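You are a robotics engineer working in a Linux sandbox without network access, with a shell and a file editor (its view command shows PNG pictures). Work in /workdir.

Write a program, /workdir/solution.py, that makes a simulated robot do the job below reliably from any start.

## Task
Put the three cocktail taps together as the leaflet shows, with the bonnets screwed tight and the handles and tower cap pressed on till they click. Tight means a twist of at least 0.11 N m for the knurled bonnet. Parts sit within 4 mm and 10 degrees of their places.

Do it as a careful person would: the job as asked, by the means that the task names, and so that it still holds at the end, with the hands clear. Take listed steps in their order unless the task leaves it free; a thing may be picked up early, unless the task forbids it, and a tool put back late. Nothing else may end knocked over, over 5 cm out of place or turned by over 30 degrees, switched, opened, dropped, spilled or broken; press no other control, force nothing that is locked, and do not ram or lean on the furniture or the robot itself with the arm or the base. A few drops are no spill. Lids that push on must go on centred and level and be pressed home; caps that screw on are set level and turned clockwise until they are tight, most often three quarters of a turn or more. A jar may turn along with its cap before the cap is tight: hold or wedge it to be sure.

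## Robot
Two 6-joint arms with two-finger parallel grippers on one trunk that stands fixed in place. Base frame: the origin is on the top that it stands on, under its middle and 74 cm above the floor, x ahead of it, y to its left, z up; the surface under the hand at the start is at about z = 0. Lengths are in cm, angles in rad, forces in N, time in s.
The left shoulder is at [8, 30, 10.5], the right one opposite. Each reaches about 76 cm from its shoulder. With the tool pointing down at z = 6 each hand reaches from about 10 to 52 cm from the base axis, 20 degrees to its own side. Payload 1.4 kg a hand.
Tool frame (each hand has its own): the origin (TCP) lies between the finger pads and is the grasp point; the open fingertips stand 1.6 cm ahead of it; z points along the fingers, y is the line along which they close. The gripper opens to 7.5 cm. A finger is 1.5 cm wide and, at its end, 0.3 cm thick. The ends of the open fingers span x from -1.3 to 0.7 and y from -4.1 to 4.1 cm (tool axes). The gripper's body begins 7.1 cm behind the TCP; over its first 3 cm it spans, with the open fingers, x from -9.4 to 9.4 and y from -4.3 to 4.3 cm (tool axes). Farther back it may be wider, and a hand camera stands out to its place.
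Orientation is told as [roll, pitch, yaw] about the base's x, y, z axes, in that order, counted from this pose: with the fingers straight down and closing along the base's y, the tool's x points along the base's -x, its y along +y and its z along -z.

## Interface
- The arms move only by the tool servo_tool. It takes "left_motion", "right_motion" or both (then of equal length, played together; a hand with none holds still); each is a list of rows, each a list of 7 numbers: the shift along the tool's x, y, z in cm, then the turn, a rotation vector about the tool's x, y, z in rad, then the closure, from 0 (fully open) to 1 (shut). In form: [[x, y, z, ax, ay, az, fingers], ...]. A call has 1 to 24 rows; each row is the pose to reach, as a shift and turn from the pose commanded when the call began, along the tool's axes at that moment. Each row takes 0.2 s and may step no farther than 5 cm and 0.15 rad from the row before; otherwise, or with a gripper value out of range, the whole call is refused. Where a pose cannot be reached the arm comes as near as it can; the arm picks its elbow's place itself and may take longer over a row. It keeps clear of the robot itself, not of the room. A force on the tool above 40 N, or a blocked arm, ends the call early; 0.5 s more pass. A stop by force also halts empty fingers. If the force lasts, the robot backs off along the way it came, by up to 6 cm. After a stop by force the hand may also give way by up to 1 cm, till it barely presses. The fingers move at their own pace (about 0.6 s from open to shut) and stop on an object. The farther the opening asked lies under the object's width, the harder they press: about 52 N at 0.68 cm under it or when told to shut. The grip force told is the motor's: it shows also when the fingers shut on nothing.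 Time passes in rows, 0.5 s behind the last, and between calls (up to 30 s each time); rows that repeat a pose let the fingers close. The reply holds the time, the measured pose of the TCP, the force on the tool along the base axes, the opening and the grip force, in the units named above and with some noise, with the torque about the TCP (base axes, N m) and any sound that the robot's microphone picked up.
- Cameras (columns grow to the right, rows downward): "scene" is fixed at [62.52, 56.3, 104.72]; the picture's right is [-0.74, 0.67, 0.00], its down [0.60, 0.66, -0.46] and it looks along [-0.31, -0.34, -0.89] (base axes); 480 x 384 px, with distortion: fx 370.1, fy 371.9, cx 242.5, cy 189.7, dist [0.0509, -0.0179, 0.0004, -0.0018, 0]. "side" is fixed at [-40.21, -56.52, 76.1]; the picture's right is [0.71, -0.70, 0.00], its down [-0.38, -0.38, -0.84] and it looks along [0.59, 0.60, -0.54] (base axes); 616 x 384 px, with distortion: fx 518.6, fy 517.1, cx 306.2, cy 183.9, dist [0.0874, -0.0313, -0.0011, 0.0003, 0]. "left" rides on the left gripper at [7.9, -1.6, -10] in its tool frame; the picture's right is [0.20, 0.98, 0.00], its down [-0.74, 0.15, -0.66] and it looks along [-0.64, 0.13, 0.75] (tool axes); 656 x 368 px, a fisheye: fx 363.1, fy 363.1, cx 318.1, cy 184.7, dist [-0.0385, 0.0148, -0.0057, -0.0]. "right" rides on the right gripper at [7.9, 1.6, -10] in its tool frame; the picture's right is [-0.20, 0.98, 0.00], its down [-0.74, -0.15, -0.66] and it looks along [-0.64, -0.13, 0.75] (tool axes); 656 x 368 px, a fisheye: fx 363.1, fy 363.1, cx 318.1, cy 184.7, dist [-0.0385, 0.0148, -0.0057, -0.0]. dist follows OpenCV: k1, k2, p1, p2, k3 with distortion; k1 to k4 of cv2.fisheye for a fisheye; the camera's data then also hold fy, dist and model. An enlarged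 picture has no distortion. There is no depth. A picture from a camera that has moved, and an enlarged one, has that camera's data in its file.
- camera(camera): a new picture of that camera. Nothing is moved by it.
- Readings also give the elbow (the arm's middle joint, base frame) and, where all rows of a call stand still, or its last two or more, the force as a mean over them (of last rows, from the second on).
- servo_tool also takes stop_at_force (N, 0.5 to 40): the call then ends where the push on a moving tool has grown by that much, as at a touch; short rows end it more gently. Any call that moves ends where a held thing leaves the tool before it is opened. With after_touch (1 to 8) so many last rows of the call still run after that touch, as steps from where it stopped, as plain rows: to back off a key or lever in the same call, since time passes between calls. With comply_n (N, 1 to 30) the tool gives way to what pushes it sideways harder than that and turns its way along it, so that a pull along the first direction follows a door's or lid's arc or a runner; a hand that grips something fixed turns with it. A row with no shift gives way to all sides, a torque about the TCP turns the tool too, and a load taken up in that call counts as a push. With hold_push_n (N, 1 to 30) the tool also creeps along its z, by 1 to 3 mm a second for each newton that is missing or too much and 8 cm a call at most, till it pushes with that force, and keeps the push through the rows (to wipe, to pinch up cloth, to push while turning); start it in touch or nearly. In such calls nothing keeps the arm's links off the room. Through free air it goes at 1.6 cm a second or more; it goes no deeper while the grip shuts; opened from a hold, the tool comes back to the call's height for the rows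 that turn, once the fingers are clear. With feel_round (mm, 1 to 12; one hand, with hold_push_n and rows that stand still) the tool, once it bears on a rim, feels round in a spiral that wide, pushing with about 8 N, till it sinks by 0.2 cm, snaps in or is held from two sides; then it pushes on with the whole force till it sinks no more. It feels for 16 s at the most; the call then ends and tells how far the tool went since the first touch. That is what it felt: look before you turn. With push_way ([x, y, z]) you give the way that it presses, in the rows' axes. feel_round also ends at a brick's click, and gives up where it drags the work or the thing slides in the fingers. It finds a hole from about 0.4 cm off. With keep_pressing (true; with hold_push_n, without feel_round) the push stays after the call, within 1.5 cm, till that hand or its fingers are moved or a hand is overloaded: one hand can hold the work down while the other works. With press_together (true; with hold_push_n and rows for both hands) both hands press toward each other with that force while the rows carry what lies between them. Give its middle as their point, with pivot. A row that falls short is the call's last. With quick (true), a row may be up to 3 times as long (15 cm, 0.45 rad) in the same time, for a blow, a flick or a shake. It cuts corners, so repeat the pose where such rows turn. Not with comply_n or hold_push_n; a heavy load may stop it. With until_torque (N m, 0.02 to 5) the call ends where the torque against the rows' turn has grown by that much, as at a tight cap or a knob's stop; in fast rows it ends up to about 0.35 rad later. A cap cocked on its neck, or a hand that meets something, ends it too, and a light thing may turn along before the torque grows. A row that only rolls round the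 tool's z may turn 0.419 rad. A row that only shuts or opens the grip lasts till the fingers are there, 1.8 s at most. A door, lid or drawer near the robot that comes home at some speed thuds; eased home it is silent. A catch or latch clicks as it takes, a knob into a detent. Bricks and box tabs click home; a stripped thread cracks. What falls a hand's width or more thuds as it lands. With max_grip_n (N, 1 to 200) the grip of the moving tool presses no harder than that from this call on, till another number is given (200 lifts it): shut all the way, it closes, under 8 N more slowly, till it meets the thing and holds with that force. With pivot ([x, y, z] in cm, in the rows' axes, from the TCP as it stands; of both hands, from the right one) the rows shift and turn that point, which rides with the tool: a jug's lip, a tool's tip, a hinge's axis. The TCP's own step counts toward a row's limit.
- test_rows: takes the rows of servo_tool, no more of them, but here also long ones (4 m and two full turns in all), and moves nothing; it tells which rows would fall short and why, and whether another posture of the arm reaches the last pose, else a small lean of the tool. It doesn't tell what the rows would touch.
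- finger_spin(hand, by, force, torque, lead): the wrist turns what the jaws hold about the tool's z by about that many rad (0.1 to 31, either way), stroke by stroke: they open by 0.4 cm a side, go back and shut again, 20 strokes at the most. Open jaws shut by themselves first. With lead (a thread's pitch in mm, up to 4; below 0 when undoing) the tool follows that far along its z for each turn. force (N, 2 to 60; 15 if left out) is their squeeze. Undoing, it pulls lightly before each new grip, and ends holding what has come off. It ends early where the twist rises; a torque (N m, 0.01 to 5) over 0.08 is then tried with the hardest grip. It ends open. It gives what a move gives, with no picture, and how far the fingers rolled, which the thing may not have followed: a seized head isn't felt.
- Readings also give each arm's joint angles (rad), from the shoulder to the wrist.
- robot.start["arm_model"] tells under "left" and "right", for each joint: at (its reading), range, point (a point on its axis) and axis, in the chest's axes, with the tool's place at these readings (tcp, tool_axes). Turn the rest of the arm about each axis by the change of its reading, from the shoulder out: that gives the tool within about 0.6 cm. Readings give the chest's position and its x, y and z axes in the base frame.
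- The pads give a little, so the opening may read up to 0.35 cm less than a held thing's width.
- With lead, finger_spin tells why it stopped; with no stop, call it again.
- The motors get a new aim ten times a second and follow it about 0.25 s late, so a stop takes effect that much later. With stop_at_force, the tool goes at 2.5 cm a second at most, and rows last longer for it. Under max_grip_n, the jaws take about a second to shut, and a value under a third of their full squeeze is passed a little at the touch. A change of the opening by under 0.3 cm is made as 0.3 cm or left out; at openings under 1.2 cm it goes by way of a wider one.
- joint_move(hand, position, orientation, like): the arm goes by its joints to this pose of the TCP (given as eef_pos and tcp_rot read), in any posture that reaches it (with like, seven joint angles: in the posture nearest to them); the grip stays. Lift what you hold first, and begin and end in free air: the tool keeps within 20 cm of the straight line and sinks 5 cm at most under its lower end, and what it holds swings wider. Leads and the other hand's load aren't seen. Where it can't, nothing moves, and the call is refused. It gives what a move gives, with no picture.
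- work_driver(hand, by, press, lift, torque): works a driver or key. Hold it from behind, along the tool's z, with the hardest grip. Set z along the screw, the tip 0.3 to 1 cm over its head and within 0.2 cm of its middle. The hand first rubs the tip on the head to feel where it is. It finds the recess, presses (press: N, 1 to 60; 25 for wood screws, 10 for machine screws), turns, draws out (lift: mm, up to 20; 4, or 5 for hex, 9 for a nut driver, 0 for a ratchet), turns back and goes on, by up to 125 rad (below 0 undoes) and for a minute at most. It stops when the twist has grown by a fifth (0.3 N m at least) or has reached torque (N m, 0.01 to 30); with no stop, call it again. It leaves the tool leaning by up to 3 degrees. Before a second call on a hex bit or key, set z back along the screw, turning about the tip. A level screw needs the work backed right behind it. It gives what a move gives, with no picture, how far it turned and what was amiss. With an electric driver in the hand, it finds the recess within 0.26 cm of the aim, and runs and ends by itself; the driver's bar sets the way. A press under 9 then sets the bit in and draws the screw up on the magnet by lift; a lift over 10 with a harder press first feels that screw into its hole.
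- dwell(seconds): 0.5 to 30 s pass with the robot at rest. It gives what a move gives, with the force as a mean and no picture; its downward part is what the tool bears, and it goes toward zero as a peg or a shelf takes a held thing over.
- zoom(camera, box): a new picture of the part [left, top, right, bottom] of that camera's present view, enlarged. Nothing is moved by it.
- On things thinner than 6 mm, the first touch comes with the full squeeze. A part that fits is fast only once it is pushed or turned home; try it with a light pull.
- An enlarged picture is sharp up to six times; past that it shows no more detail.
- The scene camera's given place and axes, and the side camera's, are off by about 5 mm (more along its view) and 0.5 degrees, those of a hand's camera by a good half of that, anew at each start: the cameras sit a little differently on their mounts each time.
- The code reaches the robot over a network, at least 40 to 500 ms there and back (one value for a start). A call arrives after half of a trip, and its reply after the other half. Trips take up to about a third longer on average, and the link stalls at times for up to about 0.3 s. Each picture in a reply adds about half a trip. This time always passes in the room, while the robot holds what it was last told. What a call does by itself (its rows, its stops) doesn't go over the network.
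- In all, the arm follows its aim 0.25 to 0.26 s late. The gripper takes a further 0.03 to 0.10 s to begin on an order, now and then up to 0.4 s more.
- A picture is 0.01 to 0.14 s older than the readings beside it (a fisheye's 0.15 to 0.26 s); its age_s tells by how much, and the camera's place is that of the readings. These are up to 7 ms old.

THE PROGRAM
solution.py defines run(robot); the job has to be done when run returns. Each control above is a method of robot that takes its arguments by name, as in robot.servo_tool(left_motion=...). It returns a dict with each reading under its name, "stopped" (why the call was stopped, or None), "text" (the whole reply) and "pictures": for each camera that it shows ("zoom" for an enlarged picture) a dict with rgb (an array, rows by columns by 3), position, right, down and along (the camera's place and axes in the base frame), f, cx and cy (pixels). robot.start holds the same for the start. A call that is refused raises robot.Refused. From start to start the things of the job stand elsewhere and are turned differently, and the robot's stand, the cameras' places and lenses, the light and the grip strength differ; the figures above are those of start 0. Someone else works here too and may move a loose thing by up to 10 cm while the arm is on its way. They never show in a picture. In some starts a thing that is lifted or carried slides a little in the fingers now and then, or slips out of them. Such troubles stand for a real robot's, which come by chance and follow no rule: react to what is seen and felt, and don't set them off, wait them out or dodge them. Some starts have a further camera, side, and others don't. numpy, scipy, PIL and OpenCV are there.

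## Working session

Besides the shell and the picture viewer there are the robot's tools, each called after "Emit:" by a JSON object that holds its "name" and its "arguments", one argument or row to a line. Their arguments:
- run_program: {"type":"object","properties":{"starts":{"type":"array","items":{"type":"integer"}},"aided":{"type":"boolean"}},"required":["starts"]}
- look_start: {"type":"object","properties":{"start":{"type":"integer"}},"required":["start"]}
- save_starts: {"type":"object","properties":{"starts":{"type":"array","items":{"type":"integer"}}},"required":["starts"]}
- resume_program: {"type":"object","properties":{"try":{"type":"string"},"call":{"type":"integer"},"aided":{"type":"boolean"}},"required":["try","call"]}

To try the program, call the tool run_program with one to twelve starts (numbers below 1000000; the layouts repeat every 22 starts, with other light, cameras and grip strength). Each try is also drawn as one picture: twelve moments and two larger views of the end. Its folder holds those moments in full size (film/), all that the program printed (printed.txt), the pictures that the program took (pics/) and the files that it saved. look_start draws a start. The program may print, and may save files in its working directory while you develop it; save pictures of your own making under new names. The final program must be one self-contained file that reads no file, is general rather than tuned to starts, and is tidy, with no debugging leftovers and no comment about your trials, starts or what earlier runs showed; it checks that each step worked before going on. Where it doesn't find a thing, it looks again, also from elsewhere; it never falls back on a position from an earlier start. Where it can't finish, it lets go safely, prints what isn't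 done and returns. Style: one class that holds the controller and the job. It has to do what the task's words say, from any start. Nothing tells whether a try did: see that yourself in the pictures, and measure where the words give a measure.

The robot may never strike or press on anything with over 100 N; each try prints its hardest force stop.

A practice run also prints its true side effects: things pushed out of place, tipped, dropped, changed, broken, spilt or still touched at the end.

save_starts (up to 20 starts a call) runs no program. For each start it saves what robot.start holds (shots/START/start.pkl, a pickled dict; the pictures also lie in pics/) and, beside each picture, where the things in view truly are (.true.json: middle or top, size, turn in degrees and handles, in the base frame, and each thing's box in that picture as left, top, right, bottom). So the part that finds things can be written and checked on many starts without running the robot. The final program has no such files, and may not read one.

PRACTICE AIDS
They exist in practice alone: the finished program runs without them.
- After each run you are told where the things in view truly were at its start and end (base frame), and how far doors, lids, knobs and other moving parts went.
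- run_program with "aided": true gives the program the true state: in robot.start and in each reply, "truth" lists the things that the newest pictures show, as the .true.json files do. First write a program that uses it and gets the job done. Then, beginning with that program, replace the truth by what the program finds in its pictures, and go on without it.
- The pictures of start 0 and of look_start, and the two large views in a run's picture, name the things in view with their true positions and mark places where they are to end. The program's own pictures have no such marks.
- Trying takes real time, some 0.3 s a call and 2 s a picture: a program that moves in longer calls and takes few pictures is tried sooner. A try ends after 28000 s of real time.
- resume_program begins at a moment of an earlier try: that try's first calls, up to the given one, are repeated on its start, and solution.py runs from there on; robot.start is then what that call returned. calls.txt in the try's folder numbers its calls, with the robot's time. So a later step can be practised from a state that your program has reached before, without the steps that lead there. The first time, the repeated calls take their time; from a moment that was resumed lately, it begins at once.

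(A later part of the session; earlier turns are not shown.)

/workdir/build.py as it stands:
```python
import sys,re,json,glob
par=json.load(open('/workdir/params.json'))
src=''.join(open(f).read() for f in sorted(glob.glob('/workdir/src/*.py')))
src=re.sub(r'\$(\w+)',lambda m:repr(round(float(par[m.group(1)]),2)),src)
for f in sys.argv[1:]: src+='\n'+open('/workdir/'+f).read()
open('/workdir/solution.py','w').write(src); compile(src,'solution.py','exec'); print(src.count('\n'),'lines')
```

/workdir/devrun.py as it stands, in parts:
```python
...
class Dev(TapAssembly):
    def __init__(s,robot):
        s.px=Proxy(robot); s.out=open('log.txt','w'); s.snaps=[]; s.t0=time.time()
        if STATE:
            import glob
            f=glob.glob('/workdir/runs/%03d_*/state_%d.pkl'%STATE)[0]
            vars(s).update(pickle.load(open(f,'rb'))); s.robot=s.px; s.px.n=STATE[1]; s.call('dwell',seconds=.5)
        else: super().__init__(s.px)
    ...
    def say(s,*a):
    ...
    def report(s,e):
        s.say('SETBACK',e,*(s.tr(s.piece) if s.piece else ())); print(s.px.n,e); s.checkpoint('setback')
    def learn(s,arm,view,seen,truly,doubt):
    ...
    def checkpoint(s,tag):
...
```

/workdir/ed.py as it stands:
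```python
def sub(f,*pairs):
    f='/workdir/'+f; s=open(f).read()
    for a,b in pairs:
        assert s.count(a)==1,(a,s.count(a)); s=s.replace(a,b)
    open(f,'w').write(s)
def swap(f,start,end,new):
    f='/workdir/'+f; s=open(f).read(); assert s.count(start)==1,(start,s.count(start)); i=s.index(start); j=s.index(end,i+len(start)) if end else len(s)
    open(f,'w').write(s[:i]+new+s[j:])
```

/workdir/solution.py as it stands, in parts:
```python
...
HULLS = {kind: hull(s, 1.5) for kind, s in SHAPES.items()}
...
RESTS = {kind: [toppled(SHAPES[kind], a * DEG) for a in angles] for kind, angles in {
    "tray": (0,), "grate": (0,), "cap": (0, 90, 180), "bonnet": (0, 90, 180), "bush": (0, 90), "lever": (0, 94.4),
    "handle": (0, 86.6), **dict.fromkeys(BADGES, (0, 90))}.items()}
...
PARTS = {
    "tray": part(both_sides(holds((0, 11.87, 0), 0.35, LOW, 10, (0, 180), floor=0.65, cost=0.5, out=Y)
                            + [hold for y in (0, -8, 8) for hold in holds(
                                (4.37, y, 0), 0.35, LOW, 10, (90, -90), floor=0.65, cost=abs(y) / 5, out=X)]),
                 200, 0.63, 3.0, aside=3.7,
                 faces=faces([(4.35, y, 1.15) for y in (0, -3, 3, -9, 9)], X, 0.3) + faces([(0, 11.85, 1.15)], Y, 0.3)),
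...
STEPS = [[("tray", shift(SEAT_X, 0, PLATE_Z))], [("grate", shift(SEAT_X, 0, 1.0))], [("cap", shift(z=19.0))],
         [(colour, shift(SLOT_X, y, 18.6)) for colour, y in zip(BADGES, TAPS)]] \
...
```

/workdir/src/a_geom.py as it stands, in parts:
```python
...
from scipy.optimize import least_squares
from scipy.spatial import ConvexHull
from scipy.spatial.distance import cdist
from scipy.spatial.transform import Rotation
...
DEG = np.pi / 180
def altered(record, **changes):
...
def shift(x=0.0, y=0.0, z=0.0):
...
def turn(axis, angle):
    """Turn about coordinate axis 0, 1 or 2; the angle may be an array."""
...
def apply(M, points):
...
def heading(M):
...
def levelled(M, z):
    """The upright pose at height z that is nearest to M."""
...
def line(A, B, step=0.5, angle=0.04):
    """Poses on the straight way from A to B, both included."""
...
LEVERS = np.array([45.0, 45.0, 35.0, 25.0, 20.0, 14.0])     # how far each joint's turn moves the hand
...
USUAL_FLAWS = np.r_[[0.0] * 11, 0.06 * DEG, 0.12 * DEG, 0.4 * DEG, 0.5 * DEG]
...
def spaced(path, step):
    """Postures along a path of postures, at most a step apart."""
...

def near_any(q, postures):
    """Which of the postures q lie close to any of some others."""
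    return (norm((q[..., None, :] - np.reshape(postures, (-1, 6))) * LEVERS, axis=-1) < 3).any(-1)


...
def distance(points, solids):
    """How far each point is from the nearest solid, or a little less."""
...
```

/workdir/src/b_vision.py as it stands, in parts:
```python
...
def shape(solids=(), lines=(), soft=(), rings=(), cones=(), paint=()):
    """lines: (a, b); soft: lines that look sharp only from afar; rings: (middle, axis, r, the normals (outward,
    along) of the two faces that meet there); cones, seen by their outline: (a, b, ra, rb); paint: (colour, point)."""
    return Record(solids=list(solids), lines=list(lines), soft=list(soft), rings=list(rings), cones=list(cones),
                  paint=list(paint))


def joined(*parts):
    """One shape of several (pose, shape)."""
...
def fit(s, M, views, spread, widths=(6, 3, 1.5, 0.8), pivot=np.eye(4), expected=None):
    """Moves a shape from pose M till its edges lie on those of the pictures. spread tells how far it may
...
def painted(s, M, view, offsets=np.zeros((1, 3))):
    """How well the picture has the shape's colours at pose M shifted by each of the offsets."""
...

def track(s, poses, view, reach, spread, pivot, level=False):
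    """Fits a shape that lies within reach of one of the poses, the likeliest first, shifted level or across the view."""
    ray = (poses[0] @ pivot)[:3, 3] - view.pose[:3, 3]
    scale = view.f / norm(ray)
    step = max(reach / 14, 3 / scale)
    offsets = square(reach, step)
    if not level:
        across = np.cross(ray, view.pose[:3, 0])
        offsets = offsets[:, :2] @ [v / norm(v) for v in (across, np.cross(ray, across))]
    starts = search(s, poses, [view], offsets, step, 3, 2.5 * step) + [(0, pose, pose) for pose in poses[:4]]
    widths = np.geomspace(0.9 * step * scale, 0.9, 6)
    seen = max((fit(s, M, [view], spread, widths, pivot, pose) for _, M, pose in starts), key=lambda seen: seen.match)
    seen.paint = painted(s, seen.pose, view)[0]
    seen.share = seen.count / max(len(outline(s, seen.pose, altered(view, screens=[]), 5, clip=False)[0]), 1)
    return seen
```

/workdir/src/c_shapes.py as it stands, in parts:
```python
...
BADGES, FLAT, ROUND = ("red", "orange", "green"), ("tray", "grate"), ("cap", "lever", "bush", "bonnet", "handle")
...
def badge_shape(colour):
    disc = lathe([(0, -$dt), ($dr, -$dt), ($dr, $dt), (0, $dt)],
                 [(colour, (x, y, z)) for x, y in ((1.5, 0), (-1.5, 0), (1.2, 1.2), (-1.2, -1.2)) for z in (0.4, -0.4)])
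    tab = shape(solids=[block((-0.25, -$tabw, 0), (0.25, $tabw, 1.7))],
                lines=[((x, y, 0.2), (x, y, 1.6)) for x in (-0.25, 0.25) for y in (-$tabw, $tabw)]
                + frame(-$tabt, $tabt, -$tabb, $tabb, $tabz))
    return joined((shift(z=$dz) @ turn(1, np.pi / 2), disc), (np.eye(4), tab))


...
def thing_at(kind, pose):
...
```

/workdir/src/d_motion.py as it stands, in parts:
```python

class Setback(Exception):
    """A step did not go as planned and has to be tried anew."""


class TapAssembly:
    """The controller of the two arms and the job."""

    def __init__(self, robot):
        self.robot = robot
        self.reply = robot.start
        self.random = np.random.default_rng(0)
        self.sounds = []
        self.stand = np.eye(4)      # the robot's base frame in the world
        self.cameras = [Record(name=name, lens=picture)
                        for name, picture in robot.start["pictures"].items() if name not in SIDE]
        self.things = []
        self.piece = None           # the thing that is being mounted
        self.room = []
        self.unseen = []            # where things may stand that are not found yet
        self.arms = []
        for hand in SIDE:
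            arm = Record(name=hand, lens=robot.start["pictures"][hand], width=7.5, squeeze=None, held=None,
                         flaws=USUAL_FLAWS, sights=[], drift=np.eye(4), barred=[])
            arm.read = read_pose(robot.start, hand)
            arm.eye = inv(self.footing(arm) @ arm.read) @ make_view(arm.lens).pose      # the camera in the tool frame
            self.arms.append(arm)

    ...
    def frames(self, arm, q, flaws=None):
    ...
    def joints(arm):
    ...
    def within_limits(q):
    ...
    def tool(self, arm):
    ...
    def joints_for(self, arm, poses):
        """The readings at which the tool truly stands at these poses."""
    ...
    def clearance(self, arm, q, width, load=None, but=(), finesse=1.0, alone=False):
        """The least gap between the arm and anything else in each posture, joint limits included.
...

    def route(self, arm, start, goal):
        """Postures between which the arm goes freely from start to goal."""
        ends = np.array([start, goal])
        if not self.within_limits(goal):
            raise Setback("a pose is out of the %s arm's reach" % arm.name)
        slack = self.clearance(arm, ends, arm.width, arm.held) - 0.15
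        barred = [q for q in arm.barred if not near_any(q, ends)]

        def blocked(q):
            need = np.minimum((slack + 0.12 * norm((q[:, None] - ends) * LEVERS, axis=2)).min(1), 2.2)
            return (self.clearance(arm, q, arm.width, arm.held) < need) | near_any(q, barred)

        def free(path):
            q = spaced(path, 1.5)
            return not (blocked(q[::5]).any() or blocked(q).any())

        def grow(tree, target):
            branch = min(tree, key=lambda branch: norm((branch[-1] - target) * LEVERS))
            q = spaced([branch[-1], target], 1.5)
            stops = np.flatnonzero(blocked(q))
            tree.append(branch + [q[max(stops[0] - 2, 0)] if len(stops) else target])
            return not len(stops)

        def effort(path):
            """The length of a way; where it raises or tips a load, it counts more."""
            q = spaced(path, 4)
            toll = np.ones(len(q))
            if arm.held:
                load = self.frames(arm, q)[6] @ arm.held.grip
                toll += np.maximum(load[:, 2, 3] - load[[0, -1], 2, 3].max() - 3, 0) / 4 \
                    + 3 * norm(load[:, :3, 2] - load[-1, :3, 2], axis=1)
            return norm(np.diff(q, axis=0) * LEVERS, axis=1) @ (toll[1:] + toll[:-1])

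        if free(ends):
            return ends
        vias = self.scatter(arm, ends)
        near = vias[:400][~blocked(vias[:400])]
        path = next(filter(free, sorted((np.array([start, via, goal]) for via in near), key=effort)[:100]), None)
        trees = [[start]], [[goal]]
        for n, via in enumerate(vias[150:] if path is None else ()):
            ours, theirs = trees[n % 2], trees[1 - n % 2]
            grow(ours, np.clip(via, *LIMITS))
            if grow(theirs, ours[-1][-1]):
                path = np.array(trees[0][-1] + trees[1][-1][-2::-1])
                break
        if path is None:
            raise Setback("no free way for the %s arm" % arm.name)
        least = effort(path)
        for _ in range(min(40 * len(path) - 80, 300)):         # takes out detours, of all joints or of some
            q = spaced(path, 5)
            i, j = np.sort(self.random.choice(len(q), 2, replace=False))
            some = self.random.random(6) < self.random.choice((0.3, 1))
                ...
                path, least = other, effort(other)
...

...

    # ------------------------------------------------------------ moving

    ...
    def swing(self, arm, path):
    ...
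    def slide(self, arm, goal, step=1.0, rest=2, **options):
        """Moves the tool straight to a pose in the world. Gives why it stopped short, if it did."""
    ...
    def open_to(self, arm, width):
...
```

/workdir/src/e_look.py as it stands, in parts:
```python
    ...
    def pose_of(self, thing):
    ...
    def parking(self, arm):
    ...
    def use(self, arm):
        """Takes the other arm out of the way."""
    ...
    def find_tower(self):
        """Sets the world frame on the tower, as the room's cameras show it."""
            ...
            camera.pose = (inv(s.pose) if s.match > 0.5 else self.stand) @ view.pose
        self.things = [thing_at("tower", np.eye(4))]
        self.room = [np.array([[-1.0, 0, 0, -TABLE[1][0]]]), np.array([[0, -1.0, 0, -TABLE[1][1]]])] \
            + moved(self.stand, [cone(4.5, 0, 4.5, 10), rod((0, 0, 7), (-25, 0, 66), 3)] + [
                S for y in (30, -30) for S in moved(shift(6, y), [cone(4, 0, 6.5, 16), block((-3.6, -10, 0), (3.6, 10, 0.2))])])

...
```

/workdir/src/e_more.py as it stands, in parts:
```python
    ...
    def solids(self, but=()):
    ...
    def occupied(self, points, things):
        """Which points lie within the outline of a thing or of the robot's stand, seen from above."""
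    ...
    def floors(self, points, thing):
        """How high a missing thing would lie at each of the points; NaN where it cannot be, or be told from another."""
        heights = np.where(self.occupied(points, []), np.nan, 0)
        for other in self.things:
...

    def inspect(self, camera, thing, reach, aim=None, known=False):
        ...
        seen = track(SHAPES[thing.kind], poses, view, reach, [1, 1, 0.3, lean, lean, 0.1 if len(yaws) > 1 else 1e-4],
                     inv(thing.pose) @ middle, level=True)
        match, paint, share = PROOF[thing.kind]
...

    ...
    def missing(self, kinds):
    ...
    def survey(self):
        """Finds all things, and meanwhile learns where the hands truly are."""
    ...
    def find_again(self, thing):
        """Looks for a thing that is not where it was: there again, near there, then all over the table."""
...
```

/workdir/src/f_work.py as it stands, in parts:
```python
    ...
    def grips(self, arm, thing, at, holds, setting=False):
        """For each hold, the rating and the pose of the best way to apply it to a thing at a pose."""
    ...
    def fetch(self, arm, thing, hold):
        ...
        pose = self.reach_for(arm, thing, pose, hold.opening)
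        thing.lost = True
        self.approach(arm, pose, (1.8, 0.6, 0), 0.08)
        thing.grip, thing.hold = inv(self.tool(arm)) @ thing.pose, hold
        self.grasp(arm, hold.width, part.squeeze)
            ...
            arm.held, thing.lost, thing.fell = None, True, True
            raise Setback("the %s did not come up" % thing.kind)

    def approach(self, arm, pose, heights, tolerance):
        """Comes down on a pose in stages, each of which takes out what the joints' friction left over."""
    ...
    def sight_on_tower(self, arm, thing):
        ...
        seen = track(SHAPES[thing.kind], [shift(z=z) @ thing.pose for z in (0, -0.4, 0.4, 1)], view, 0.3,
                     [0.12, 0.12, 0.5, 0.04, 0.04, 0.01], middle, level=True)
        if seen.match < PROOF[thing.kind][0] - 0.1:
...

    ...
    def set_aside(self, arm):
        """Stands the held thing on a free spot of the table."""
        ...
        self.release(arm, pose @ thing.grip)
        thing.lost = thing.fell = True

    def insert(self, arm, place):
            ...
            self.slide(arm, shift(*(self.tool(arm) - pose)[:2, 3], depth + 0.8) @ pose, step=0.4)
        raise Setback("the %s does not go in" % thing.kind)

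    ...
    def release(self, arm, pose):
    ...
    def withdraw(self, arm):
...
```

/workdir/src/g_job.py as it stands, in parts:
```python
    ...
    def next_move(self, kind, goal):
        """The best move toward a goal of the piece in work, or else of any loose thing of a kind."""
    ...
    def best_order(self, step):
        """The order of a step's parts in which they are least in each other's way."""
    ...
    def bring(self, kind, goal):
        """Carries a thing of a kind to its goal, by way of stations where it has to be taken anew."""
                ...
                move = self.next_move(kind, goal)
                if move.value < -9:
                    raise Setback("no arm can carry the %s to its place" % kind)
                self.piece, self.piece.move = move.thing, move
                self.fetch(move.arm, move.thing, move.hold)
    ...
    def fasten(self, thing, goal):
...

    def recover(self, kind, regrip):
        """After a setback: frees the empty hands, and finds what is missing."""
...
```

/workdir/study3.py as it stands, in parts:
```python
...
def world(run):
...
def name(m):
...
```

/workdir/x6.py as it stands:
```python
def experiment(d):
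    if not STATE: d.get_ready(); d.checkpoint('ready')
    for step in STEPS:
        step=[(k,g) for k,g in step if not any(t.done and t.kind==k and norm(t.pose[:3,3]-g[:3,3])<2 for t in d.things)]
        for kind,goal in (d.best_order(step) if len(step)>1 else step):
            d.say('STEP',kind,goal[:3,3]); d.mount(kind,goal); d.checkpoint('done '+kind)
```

View /workdir/view/a.png

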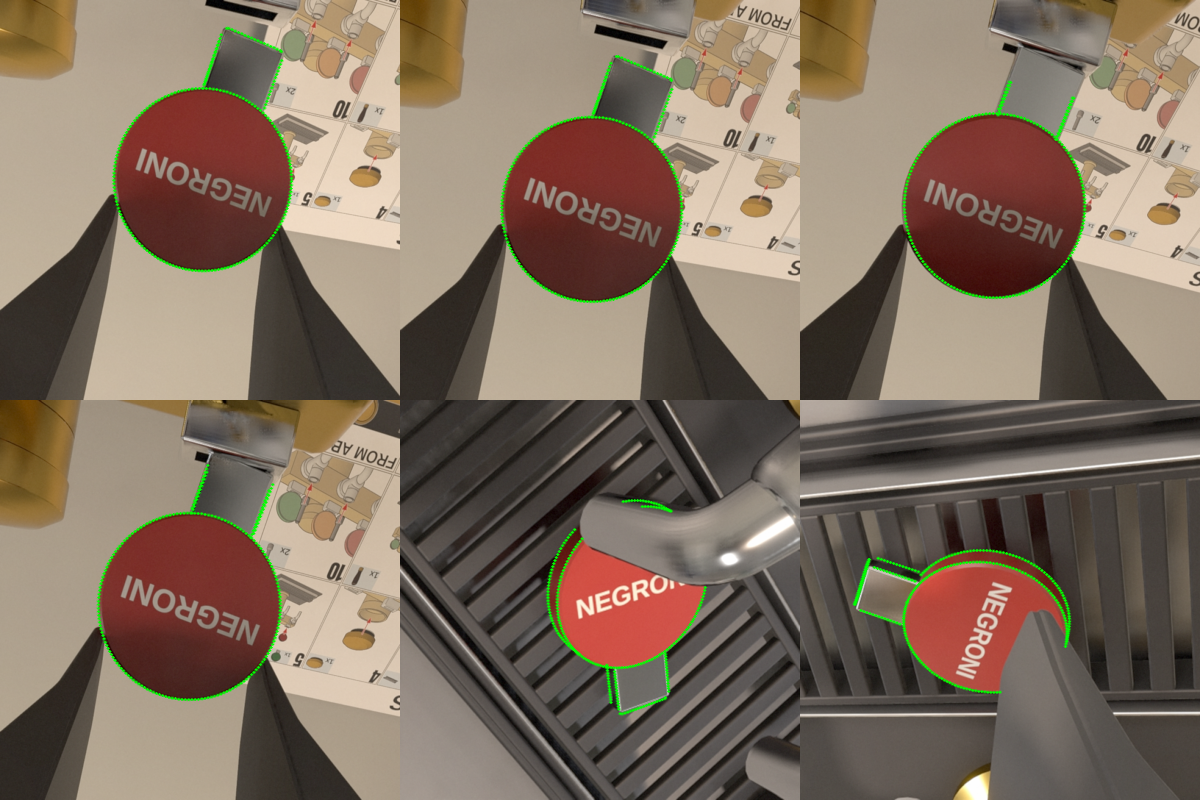

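```bash
cd /workdir; cp -r src old/src_035; cat > e1.py <<'E'
from ed import sub, swap
sub('src/a_geom.py',("from scipy.spatial import ConvexHull\n","from scipy.sparse import csr_matrix\nfrom scipy.sparse.csgraph import dijkstra\nfrom scipy.spatial import ConvexHull, KDTree\n"),
("def near_any(q, postures):",'''def cheapest_way(q, toll, free):
    """The cheapest free way from the first of some postures to the second, from neighbour to neighbour."""
    lengths, others = KDTree(q * LEVERS).query(q * LEVERS, min(len(q), 24))
    costs = (lengths ** 1.2 * (toll[:, None] + toll[others])).ravel()
    graph = csr_matrix((costs, others.ravel(), np.arange(len(q) + 1) * others.shape[1]), (len(q),) * 2)
    graph, tried = graph.maximum(graph.T), set()
    while len(tried) < len(q):
        total, onward = dijkstra(graph, indices=1, return_predecessors=True)
        if total[0] > 1e9:
            break
        way = [0]
        while way[-1] != 1:
            way.append(onward[way[-1]])
        new = set(zip(way, way[1:])) - tried
        tried |= new
        stuck = [(i, j) for i, j in new if not free(q[[i, j]])]
        if not stuck:
            return q[way]
        for i, j in stuck:
            graph[i, j] = graph[j, i] = 2e9
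    return None


def near_any(q, postures):'''))
swap('src/d_motion.py',"    def route(self, arm, start, goal):","    # ------------------------------------------------------------ moving",'''    def route(self, arm, start, goal):
        """Postures between which the arm goes freely from start to goal."""
        ends = np.array([start, goal])
        if not self.within_limits(goal):
            raise Setback("a pose is out of the %s arm's reach" % arm.name)
        slack = self.clearance(arm, ends, arm.width, arm.held) - 0.15
        barred = [q for q in arm.barred if not near_any(q, ends)]

        def blocked(q):
            need = np.minimum((slack + 0.12 * norm((q[:, None] - ends) * LEVERS, axis=2)).min(1), 2.2)
            return (self.clearance(arm, q, arm.width, arm.held) < need) | near_any(q, barred)

        def free(path):
            return not blocked(spaced(path, 1.5)).any()

        def toll(q):
            """A way counts more where it raises or tips a load."""
            if not arm.held:
                return np.ones(len(q))
            load = self.frames(arm, np.vstack([ends, q]))[6] @ arm.held.grip
            return 1 + np.maximum(load[2:, 2, 3] - load[:2, 2, 3].max() - 3, 0) / 4 \\
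                + 3 * norm(load[2:, :3, 2] - load[1, :3, 2], axis=1)

        def effort(path):
            q = spaced(path, 4)
            return norm(np.diff(q, axis=0) * LEVERS, axis=1) @ np.convolve(toll(q), (1, 1), "valid")

        if free(ends):
            return ends
        q, ways = ends, []
        for wide in (0.15, 0.3, *[0.6] * 10):
            more = self.scatter(arm, ends, wide)
            q = np.vstack([q, more[~blocked(more)]])
            path = cheapest_way(q, toll(q), free)
            ways += [] if path is None else [path]
            if ways and (toll(ways[-1]).max() < 2.5 or len(ways) > 3):
                break
        if not ways:
            raise Setback("no free way for the %s arm" % arm.name)
        path = min(ways, key=effort)
        least = effort(path)
        for _ in range(20 * len(path)):         # takes out detours, of all joints or of some
            q = spaced(path, 5)
            i, j = np.sort(self.random.choice(len(q), 2, replace=False))
            some = self.random.random(6) < self.random.choice((0.3, 1))
            part = np.where(some, np.linspace(q[i], q[j], j + 1 - i), q[i:j + 1])
            other = np.vstack([q[:i], part, q[j + 1:]])
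            if effort(other) < 0.98 * least and free(part):
                path, least = other, effort(other)
        return path

    def scatter(self, arm, ends, wide, count=1000):
        """Postures about the way between two. In many of them a load is only shifted and turned level."""
        share = self.random.uniform(-0.1, 1.1, (count, 1)).clip(0, 1)
        noise = self.random.normal(size=(count, 6)) * wide
        q = ends[0] + share * (ends[1] - ends[0]) + noise * self.random.random((count, 1)) * 1.5
        if arm.held:
            way = line(*self.frames(arm, ends)[6] @ arm.held.grip)
            way = way[(share[:, 0] * (len(way) - 1)).astype(int)]
            loads = turn(2, 2.5 * noise[:, 3]) @ way
            loads[:, :3, 3] = way[:, :3, 3] + noise[:, :3] * [22, 22, 6] + 2 * Z
            q = np.vstack([q[:count // 3], self.joints_for(arm, loads @ inv(arm.held.grip))])
        return q

''')
E
python3 e1.py; export OMP_NUM_THREADS=1 OPENBLAS_NUM_THREADS=1
(timeout 570 python3 r4.py 0 > /tmp/s1.txt 2>&1 &) ; timeout 570 python3 r4.py 1 > /tmp/s2.txt 2>&1; sleep 20; cat /tmp/s1.txt /tmp/s2.txt | sort -n
```

```text
                     ^^^^^^^^^^^^^^^^^^^^^^^
                     ^^^^^^^^^^^^^^^^^^^^^^^
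                     balanced_tree, boxsize)
                     balanced_tree, boxsize)
    p=d.route(arm,a,b); L=norm(np.diff(p,axis=0)*LEVERS,axis=1).sum(); D=norm((b-a)*LEVERS); tl=top=0
    p=d.route(arm,a,b); L=norm(np.diff(p,axis=0)*LEVERS,axis=1).sum(); D=norm((b-a)*LEVERS); tl=top=0
    super().__init__(data, leafsize, compact_nodes, copy_data,
    super().__init__(data, leafsize, compact_nodes, copy_data,
    ~~~~~~~~~~~~~~~~^^^^^^^^^^^^^^^^^^^^^^^^^^^^^^^^^^^^^^^^^^
    ~~~~~~~~~~~~~~~~^^^^^^^^^^^^^^^^^^^^^^^^^^^^^^^^^^^^^^^^^^
  File "/workdir/r4.py", line 9, in <module>
  File "/workdir/r4.py", line 9, in <module>
  File "<string>", line 135, in cheapest_way
  File "<string>", line 135, in cheapest_way
  File "<string>", line 160, in route
  File "<string>", line 160, in route
  File "scipy/spatial/_ckdtree.pyx", line 560, in scipy.spatial._ckdtree.cKDTree.__init__
  File "scipy/spatial/_ckdtree.pyx", line 560, in scipy.spatial._ckdtree.cKDTree.__init__
Traceback (most recent call last):
Traceback (most recent call last):
ValueError: data must be finite, check for nan or inf values
ValueError: data must be finite, check for nan or inf values
```

```bash
cd /workdir; cat > e1.py <<'E'
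from ed import sub, swap
sub('src/d_motion.py',("        return q\n\n    # ------------------------------------------------------------ moving","        return q[np.isfinite(q).all(1)]\n\n    # ------------------------------------------------------------ moving"))
E
python3 e1.py; export OMP_NUM_THREADS=1 OPENBLAS_NUM_THREADS=1
(timeout 570 python3 r4.py 0 > /tmp/s1.txt 2>&1 &) ; timeout 570 python3 r4.py 1 > /tmp/s2.txt 2>&1; sleep 20; cat /tmp/s1.txt /tmp/s2.txt | sort -n
```

```text
total 266.42476749420166
41 035_start45 left grate D 67 L 134 tilt 0 top 8 8s
111 032_start3 left tray D 71 L 123 tilt 34 top 26 9s
113 032_start3 left grate D 78 L 194 tilt 27 top 18 15s
153 035_start48 left grate D 73 L 174 tilt 20 top 12 11s
189 032_start5 left grate D 63 L 163 tilt 11 top 15 15s
261 035_start50 left tray D 73 L 125 tilt 34 top 23 11s
263 035_start50 left grate D 76 L 138 tilt 1 top 11 14s
297 035_start51 left tray D 79 L 168 tilt 77 top 26 14s
299 035_start51 left grate D 68 L 153 tilt 5 top 15 14s
337 035_start52 left grate D 73 L 173 tilt 44 top 13 14s
475 035_start56 left tray D 66 L 130 tilt 32 top 25 9s
```

```bash
cd /workdir; cat > e1.py <<'E'
from ed import sub, swap
sub('src/d_motion.py',("""        for wide in (0.15, 0.3, *[0.6] * 10):""","""        for wide in (0.15, 0.3, *[0.6] * 14):"""),("len(ways) > 3","len(ways) > 7"),
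("+ 3 * norm(load[2:, :3, 2]","+ 5 * norm(load[2:, :3, 2]"),("max() - 3, 0) / 4","max() - 3, 0) / 3"))
E
python3 e1.py; export OMP_NUM_THREADS=1 OPENBLAS_NUM_THREADS=1
(timeout 570 python3 r4.py 0 tray grate > /tmp/s1.txt 2>&1 &) ; timeout 570 python3 r4.py 1 tray grate > /tmp/s2.txt 2>&1; sleep 20; cat /tmp/s1.txt /tmp/s2.txt | sort -n
```

```text
513 035_start58 left grate D 74 L 143 tilt 27 top 14 25s
total 146.0676326751709
total 355.1013524532318
1 031_start0 left tray D 69 L 109 tilt 1 top 6 16s
41 035_start45 left grate D 67 L 134 tilt 0 top 8 21s
111 032_start3 left tray D 71 L 120 tilt 32 top 25 39s
113 032_start3 left grate D 78 L 177 tilt 3 top 10 33s
151 035_start48 left tray D 70 L 114 tilt 1 top 7 12s
153 035_start48 left grate D 73 L 174 tilt 26 top 14 23s
189 032_start5 left grate D 63 L 133 tilt 8 top 11 31s
261 035_start50 left tray D 73 L 117 tilt 0 top 7 13s
263 035_start50 left grate D 76 L 142 tilt 1 top 11 21s
299 035_start51 left grate D 68 L 143 tilt 5 top 15 29s
475 035_start56 left tray D 66 L 127 tilt 31 top 22 21s
```

```bash
cd /workdir; cat > st4.py <<'E'
from study3 import *
import copy
rng=np.random.default_rng(int(sys.argv[1]))
want=sys.argv[3].split(',')
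d=world(sys.argv[2])
for step in STEPS:
    for kind,goal in step:
        m=d.next_move(kind,goal)
        if m.value<-9: continue
        t=m.thing; p0=t.pose.copy()
        if kind in want:
          want.remove(kind)
          for rest in RESTS[kind]:
            for n in range(6):
              for _ in range(100):
                u=rng.uniform(-.1,1.1); p=p0[:3,3]*(1-u)+goal[:3,3]*u+rng.normal(size=3)*5; p[2]=0
                t.pose=shift(*p)@turn(2,rng.uniform(0,6.28))@rest; t.lost=True; t.fell=True
                f=d.floors(apply(t.pose,HULLS[kind]),t)
                if np.isfinite(f).all() and np.ptp(f)<.1:
                    t.pose=shift(z=f[0])@t.pose; t.lost=False
                    if distance(apply(t.pose,HULLS[kind])+.1*Z,d.solids([t])).min()>0: break
              t.tumbled=True; d.piece=t; out=[]; P=t.pose.copy(); t0=time.time()
              for hop in range(4):
                m=d.next_move(kind,goal)
                if m.value<-9:
                    holds=PARTS[kind].holds+PARTS[kind].rescue
                    out.append('NONE take %.1f'%max(d.grips(a,t,t.pose,holds)[0].max() for a in d.arms)); break
                out.append(name(m)); t.pose=m.place
                if m.final: break
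              print(kind,'up %.1f'%P[2,2],P[:3,3].round(0),round(heading(P)/DEG),out,round(time.time()-t0),flush=True); d.piece=None
        t.pose=goal; t.done=t.placed=True; t.lost=t.fell=False
E
export OMP_NUM_THREADS=1 OPENBLAS_NUM_THREADS=1
(timeout 570 python3 st4.py 0 031_start0 tray,grate,cap,red,green > /tmp/s1.txt 2>&1 &) ; timeout 570 python3 st4.py 1 031_start0 lever,bush,bonnet,handle > /tmp/s2.txt 2>&1; sleep 10; cat /tmp/s1.txt /tmp/s2.txt
```

```text
tray up 1.0 [-21.  24.  -0.] 152 ['l10x(1.6)'] 0
tray up 1.0 [-12.  27.  -0.] -139 ['l10x(2.4)'] 0
tray up 1.0 [-20.  20.  -0.] 129 ['l10x(1.8)'] 0
tray up 1.0 [-16.  29.  -0.] 19 ['l10x(2.5)'] 0
tray up 1.0 [-22.  26.  -0.] 107 ['l20x(1.4)'] 0
tray up 1.0 [-18.  28.  -0.] 4 ['l10x(1.5)'] 0
grate up 1.0 [-19.  19.   0.] 111 ['l30(1.3)'] 0
grate up 1.0 [-3. 39.  0.] 115 ['l30(1.8)337 035_start52 left grate D 73 L 131 tilt 0 top 8 33s
513 035_start58 left grate D 74 L 165 tilt 18 top 11 49s
total 261.5077350139618
(1.7)'] 0
grate up 1.0 [-1. 33.  0.] -9 ['l40(1.8)'] 0
cap up 1.0 [ 8. 19.  0.] 58 ['l25(3.7)'] 0
cap up 1.0 [-2.  6.  1.] -31 ['l30(0.3)'] 3
cap up 1.0 [-4. 19.  0.] -153 ['l25(3.7)'] 0
cap up 1.0 [ 7. 13.  0.] 40 ['l25(3.7)'] 0
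cap up 1.0 [12.  1.  0.] -119 ['l30(3.1)'] 0
cap up 1.0 [9. 2. 0.] 93 ['l25(3.1)'] 0
cap up 0.0 [11. 24.  3.] 133 ['l50(2.6)'] 0
cap up 0.0 [-3. -1.  3.] -178 ['NONE take -3.5'] 1
cap up 0.0 [ 9. 17.  3.] 106 ['l50(2.6)'] 1
cap up 0.0 [10.  5.  3.] -136 ['l70>(-0.0)', 'l90>(1.6)', 'l50(2.8)'] 41
cap up 0.0 [-2. 10.  3.] -140 ['NONE take -1.4'] 2
cap up 0.0 [7. 2. 3.] 94 ['l50(2.0)'] 1
cap up -1.0 [ 5. 28.  3.] 143 ['l150>(0.9)', 'r70(2.1)'] 17
cap up -1.0 [ 2. 22.  3.] 0 ['l150>(0.9)', 'r70(2.1)'] 13
cap up -1.0 [ 4. 18.  3.] 78 ['l150>(0.9)', 'r70(2.1)'] 11
cap up -1.0 [ 5. 22.  3.] -127 ['l150>(0.9)', 'r70(2.1)'] 11
cap up -1.0 [-4.  4.  4.] -178 ['NONE take -3.6'] 2
cap up -1.0 [-3.  7.  4.] 31 ['l140>(-0.6)', 'l100>(1.6)', 'l50(2.8)'] 23
red up 1.0 [-5.  7.  1.] 9 ['NONE take -9.0'] 0
red up 1.0 [  1. -17.   1.] 88 ['l45>(1.0)', 'l40R(3.6)'] 0
red up 1.0 [  1. -11.   1.] -18 ['NONE take -0.0'] 0
red up 1.0 [ 0. -5.  1.] -50 ['NONE take -9.0'] 0
red up 1.0 [-4.  8.  1.] 163 ['NONE take -5.1'] 0
red up 1.0 [-2.  6.  1.] 157 ['NONE take -9.0'] 0
red up 0.0 [  9. -12.   0.] 72 ['r116R>(1.1)', 'r64R(2.3)'] 2
red up 0.0 [ -1. -10.   1.] 139 ['NONE take -1.8'] 0
red up 0.0 [ 0. -8.  1.] -156 ['NONE take -1.7'] 0
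red up 0.0 [-3. 14.  0.] 66 ['l90R(2.1)'] 0
red up 0.0 [-1.  5.  1.] 72 ['NONE take -0.4'] 0
red up 0.0 [-13.  -0.   3.] -87 ['NONE take -1.5'] 0
green up 1.0 [  5. -23.   1.] -125 ['r50(2.2)'] 0
green up 1.0 [  9. -24.   1.] 133 ['NONE take -1.7'] 0
green up 1.0 [ -6. -17.   0.] 16 ['r45(3.4)'] 0
green up 1.0 [-4. -9.  1.] -120 ['NONE take -3.3'] 0
green up 1.0 [ 1. -7.  1.] -85 ['NONE take -5.5'] 0
green up 1.0 [-2. -9.  1.] -162 ['NONE take -1.4'] 0
green up 0.0 [ -5. -12.   1.] 17 ['NONE take -0.6'] 0
green up 0.0 [ -7. -15.   0.] -65 ['r90R(2.2)'] 0
green up 0.0 [-2. -8.  1.] 41 ['NONE take -2.3'] 0
green up 0.0 [ 19. -20.   0.] 96 ['NONE take -2.9'] 0
green up 0.0 [ -1. -22.   2.] -12 ['NONE take -0.8'] 0
green up 0.0 [ 0. -9.  1.] -169 ['NONE take -1.7'] 0
lever up 1.0 [-1. -4.  1.] 112 ['NONE take -1.1'] 2
lever up 1.0 [-5. -1.  1.] 109 ['NONE take -1.7'] 1
lever up 1.0 [-4. -9.  1.] 94 ['NONE take -1.1'] 2
lever up 1.0 [-9.  9.  2.] -14 ['l65(0.8)'] 3
lever up 1.0 [-9. -1.  2.] -11 ['NONE take 1.3'] 1
lever up 1.0 [  6. -11.   0.] -139 ['r45(2.3)'] 1
lever up -0.1 [-7.  5.  1.] 22 ['NONE take -2.0'] 1
lever up -0.1 [-13.  -5.   3.] -58 ['NONE take -2.9'] 1
lever up -0.1 [-5. -6.  1.] -65 ['NONE take -1.4'] 1
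lever up -0.1 [-6. -4.  1.] 69 ['NONE take -3.8'] 1
lever up -0.1 [ -5. -16.   1.] 170 ['NONE take -0.8'] 1
lever up -0.1 [ -5. -12.   1.] -13 ['r104(1.8)'] 1
bush up 1.0 [-20. -14.   0.] -148 ['l25(3.8)'] 1
bush up 1.0 [-24. -18.   0.] -41 ['l25(3.8)'] 0
bush up 1.0 [-12.   2.   2.] -61 ['l30>(-1.1)', 'l25(3.8)'] 3
bush up 1.0 [-25. -19.   0.] 114 ['l25(3.8)'] 1
bush up 1.0 [-10.   3.   2.] 94 ['NONE take 1.4'] 4
bush up 1.0 [-32.  -6.   0.] -99 ['l40(3.1)'] 0
bush up 0.0 [-19.   5.   1.] -68 ['NONE take -2.7'] 2
bush up 0.0 [-20. -12.   1.] 88 ['l70(2.7)'] 1
bush up 0.0 [-27.  -9.   1.] -109 ['r70(2.7)'] 1
bush up 0.0 [-27. -17.   1.] 164 ['r60(2.7)'] 1
bush up 0.0 [-9. -9.  3.] 161 ['NONE take -2.1'] 2
bush up 0.0 [-27. -13.   1.] 113 ['l70(2.7)'] 1
bonnet up 1.0 [-14.  -0.   2.] -180 ['r50(1.0)'] 3
bonnet up 1.0 [-14. -19.   0.] -178 ['l25(3.9)'] 1
bonnet up 1.0 [-12.   1.   2.] 54 ['r60(0.6)'] 4
bonnet up 1.0 [-14.  -2.   2.] -57 ['r50(1.2)'] 3
bonnet up 1.0 [-20. -13.   0.] -172 ['l25(3.8)'] 1
bonnet up 1.0 [-13.   1.   2.] 137 ['r60(0.7)'] 3
bonnet up 0.0 [ -9. -17.   1.] 103 ['r130>(0.5)', 'r90(3.7)'] 24
bonnet up 0.0 [-7.  8.  2.] 6 ['NONE take -1.8'] 2
bonnet up 0.0 [-23. -14.   1.] -158 ['l70(2.9)'] 1
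bonnet up 0.0 [ -7. -19.   1.] -96 ['r70(2.7)'] 1
bonnet up 0.0 [-12. -28.   1.] 57 ['r90(3.7)'] 0
bonnet up 0.0 [-12.  10.   4.] -102 ['NONE take -1.1'] 1
bonnet up -1.0 [-10. -21.   2.] -111 ['r150>(-0.3)', 'r100(3.4)'] 13
bonnet up -1.0 [-20.   0.   2.] -138 ['l150>(-0.3)', 'l90(3.7)'] 14
bonnet up -1.0 [-13. -20.   2.] -85 ['r150>(-0.3)', 'r100(3.4)'] 13
bonnet up -1.0 [-11. -26.   2.] -41 ['r150>(-0.2)', 'r100(3.4)'] 13
bonnet up -1.0 [-13. -25.   2.] -13 ['r150>(-0.2)', 'r100(3.4)'] 13
bonnet up -1.0 [-14. -25.   2.] -132 ['r150>(-0.2)', 'r100(3.4)'] 13
handle up 1.0 [  8. -23.   1.] -27 ['r60(3.1)'] 0
handle up 1.0 [ 13. -10.   0.] 33 ['l35(2.7)'] 0
handle up 1.0 [-12.  -3.   2.] -77 ['NONE take -1.4'] 1
handle up 1.0 [  8. -12.   0.] -12 ['l35(2.9)'] 0
handle up 1.0 [ -0. -18.   1.] -158 ['l35(3.8)'] 0
handle up 1.0 [-2. -5.  1.] -127 ['NONE take 1.2'] 1
handle up 0.1 [ -5. -13.   1.] 50 ['NONE take -1.3'] 1
handle up 0.1 [ 13. -38.   1.] -134 ['r57>(1.6)', 'r60(2.8)'] 8
handle up 0.1 [ -2. -10.   1.] 116 ['NONE take -2.1'] 1
handle up 0.1 [ -1. -12.   1.] 94 ['NONE take -2.1'] 1
handle up 0.1 [ 16. -23.   1.] -13 ['NONE take -1.3'] 0
handle up 0.1 [2. 4. 1.] 98 ['l55(2.7)'] 0
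```

```bash
cd /workdir; cat > e1.py <<'E'
from ed import sub, swap
sub('src/b_vision.py',('''def track(s, poses, view, reach, spread, pivot, level=False):
    """Fits a shape that lies within reach of one of the poses, the likeliest first, shifted level or across the view."""
''','''def track(s, poses, view, reach, spread, pivot, level=False, roll=24):
    """Fits a shape that lies within reach of one of the poses, the likeliest first, shifted level or across the view.
    A shape that is mostly a disc fits however that is turned, so it is tried rolled by up to so many degrees."""
'''),
('''    seen.paint = painted(s, seen.pose, view)[0]
''','''    if s.disc is not None:
        seen = max((fit(s, seen.pose @ s.disc @ turn(2, a * DEG) @ inv(s.disc), [view], [0.15] * 3 + [0.02, 0.03, 0.05],
                        np.geomspace(0.06 * scale + 1, 0.9, 4), s.disc) for a in range(-roll, roll + 1, 4)),
                   key=lambda seen: (seen.match - 0.3) * seen.count)
    seen.paint = painted(s, seen.pose, view)[0]
'''),
("                  paint=list(paint))","                  paint=list(paint), disc=None)"))
sub('src/c_shapes.py',("    return joined((shift(z=$dz) @ turn(1, np.pi / 2), disc), (np.eye(4), tab))","    middle = shift(z=$dz) @ turn(1, np.pi / 2)\n    return altered(joined((middle, disc), (np.eye(4), tab)), disc=middle)"))
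sub('src/e_more.py',("inv(thing.pose) @ middle, level=True)","inv(thing.pose) @ middle, True, 180 if thing.pose[2, 2] < 0.7 and not known else 12 * thing.fell)"),
("heights = np.where(self.occupied(points, []), np.nan, 0)","heights = np.where(self.occupied(points, []) | (norm((points - self.stand[:3, 3])[:, :2], axis=1) < 10), np.nan, 0)"),
("            thing.fell = True\n            raise","            thing.fell = thing.kind in PARTS\n            raise"))
sub('src/f_work.py',("[0.12, 0.12, 0.5, 0.04, 0.04, 0.01], middle, level=True)","[0.12, 0.12, 0.5, 0.04, 0.04, 0.01], middle, level=True, roll=0)"),
('''        thing.lost = True
        self.approach(arm, pose, (1.8, 0.6, 0), 0.08)''','''        thing.lost = True
        arm.barred.append(self.joints_for(arm, pose))       # till this grip has proved good
        self.approach(arm, pose, (1.8, 0.6, 0), 0.08)'''),
('''            raise Setback("the %s did not come up" % thing.kind)
''','''            raise Setback("the %s did not come up" % thing.kind)
        arm.barred.pop()
'''),
('''        raise Setback("the %s does not go in" % thing.kind)''','''        arm.barred.append(self.joints_for(arm, pose))
        raise Setback("the %s does not go in" % thing.kind)'''))
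swap('src/d_motion.py','class Setback(Exception):','class TapAssembly:','''Setback = RuntimeError      # a step did not go as planned and has to be tried anew
TROUBLES = (Setback, ValueError)


''')
sub('src/e_look.py',('''        self.things = [thing_at("tower", np.eye(4))]
''','''        self.things = [thing_at("tower", np.eye(4))]
        for arm in self.arms:
            arm.flaws, arm.sights = USUAL_FLAWS, []
'''))
swap('src/g_job.py','    def recover(self, kind, regrip):',None,'''    def free_hands(self, loaded_too):
        for arm in self.arms:
            if arm.held is None and arm.squeeze is not None:
                self.open_to(arm, min(max(arm.width, self.reply[arm.name + "_width"] + 1), 7.5))
                self.withdraw(arm)
            elif arm.held and loaded_too:
                self.set_aside(arm)

    def mount(self, kind, goal):
        """Brings a thing of a kind to its goal and makes it fast there."""
        if kind == "grate":
            goal = levelled(next(thing.pose for thing in self.things if thing.kind == "tray"), goal[2, 3])
        self.unbar()

        def attempt(n):
            self.free_hands(n % 3 == 2)
            for thing in self.missing(["stocked rack", kind]):
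                if thing.lost:
                    self.find_again(thing)
            self.bring(kind, goal)
            self.fasten(self.piece, goal)

        if not self.persist(attempt, 12):
            raise Setback("the %s could not be mounted" % kind)
        self.piece = None
        self.todo = [(k, place) for k, place in self.todo if k != kind or norm((place - goal)[:3, 3]) > 2]

    def unbar(self):
        for arm in self.arms:
            arm.barred = []

    def persist(self, attempt, times):
        """Makes numbered attempts till one gets through. Gives whether one did."""
        for n in range(times):
            unseen = list(self.unseen)
            try:
                attempt(n)
                return True
            except TROUBLES as trouble:
                self.unseen = unseen
                self.report(trouble)
        return False

    def report(self, trouble):
        print("Setback:", trouble)

    def get_ready(self, attempt):
        for arm in self.arms:
            q, goal = self.joints(arm), self.parking(arm)
            self.swing(arm, [q, np.r_[q[0], goal[1:]], goal])
        self.find_tower()
        self.survey()

    def assemble(self, attempt):
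        for step in STEPS:
            for kind, goal in self.best_order(step):
                self.mount(kind, goal)

    def stand_back(self, attempt):
        """Sets down what a hand still holds, at last just where it is, and takes both hands clear."""
        for arm in self.arms:
            if arm.held and attempt > 1:
                self.slide(arm, shift(z=-self.pose_of(arm.held)[2, 3]) @ self.tool(arm), stop_at_force=10)
                self.release(arm, self.pose_of(arm.held))
        self.free_hands(True)
        self.use(None)

    def work(self):
        if self.persist(self.get_ready, 3):
            self.persist(self.assemble, 1)
        self.persist(self.stand_back, 4)
        if self.todo:
            print("Not done:", ", ".join(kind + " badge" * (kind in BADGES) for kind, _ in self.todo))
        else:
            print("All parts are mounted.")


def run(robot):
    TapAssembly(robot).work()
''')
sub('src/d_motion.py',("        self.piece = None           # the thing that is being mounted\n","        self.piece = None           # the thing that is being mounted\n        self.todo = sum(STEPS, [])\n"))
sub('src/g_job.py',('''                if move.value < -9:
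                    raise''','''                if move.value < -9:
                    self.unbar()
                    raise'''))
sub('devrun.py',("        s.say('SETBACK',e,","        if type(e) is not RuntimeError: s.say(traceback.format_exc())\n        s.say('SETBACK',e,"),
("f=glob.glob('/workdir/runs/%03d_*/state_%d.pkl'%STATE)[0]","f=glob.glob('/workdir/runs/%s*/state_%d.pkl'%STATE)[0]"))
open('x6.py','w').write('''def experiment(d):
    if not STATE: assert d.persist(d.get_ready,3); d.checkpoint('ready')
    def go(n):
        for step in STEPS:
            step=[(k,g) for k,g in step if any(k==k2 and norm((g-g2)[:3,3])<1 for k2,g2 in d.todo)]
            for kind,goal in (d.best_order(step) if len(step)>1 else step):
                d.say('STEP',kind,goal[:3,3]); d.mount(kind,goal); d.checkpoint('done '+kind)
    d.persist(go,1); d.persist(d.stand_back,4); print('LEFT',[k for k,g in d.todo])
''')
E
python3 e1.py; python3 build.py devrun.py x6.py; grep -n "sight_on_tower\|roll" src/*.py | head -30
```

```text
2055 lines
src/b_vision.py:282:def track(s, poses, view, reach, spread, pivot, level=False, roll=24):
src/b_vision.py:284:    A shape that is mostly a disc fits however that is turned, so it is tried rolled by up to so many degrees."""
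src/b_vision.py:297:                        np.geomspace(0.06 * scale + 1, 0.9, 4), s.disc) for a in range(-roll, roll + 1, 4)),
src/d_motion.py:8:    """The controller of the two arms and the job."""
src/e_look.py:44:        tilt, yaw, roll, u, v, depth = self.random.uniform((-25, 0, -25, -0.25, -0.35, near),
src/e_look.py:47:        poses = pointing(tilt, yaw) @ turn(0, roll * DEG)
src/e_look.py:106:        for roll, depth in product((-6, -3, 0, 3, 6), (-1.5, 0, 1.5)):
src/e_look.py:107:            M = pivot @ twist(np.r_[depth * ray, roll * DEG * ray]) @ inv(pivot)
src/f_work.py:91:            found = thing.placed or self.sight_on_tower(arm, thing)
src/f_work.py:172:    def sight_on_tower(self, arm, thing):
src/f_work.py:178:                     [0.12, 0.12, 0.5, 0.04, 0.04, 0.01], middle, level=True, roll=0)
src/f_work.py:369:        tilt, yaw, roll = np.mgrid[-20:90:10, 0:360:15, -30:31:15].reshape(3, -1)
src/f_work.py:370:        begin = pointing(tilt, yaw) @ turn(0, roll * DEG)
src/f_work.py:380:        value = np.where(free > 0, free - (touch[:, 2] - lowest) - (np.abs(tilt - best) + np.abs(roll)) / 60, -99)
src/f_work.py:433:        if firm < 2 or not self.sight_on_tower(arm, thing) or thing.pose[2, 3] > goal[2, 3] - THREAD / 2:
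src/g_job.py:51:            if self.sight_on_tower(arm, thing):
```

```bash
cd /workdir; sed -i 's/    if s.disc is not None:/    if s.disc is not None and roll:/' src/b_vision.py; python3 build.py devrun.py x6.py; python3 -m pyflakes solution.py 2>/dev/null | head
```

```text
2055 lines
```

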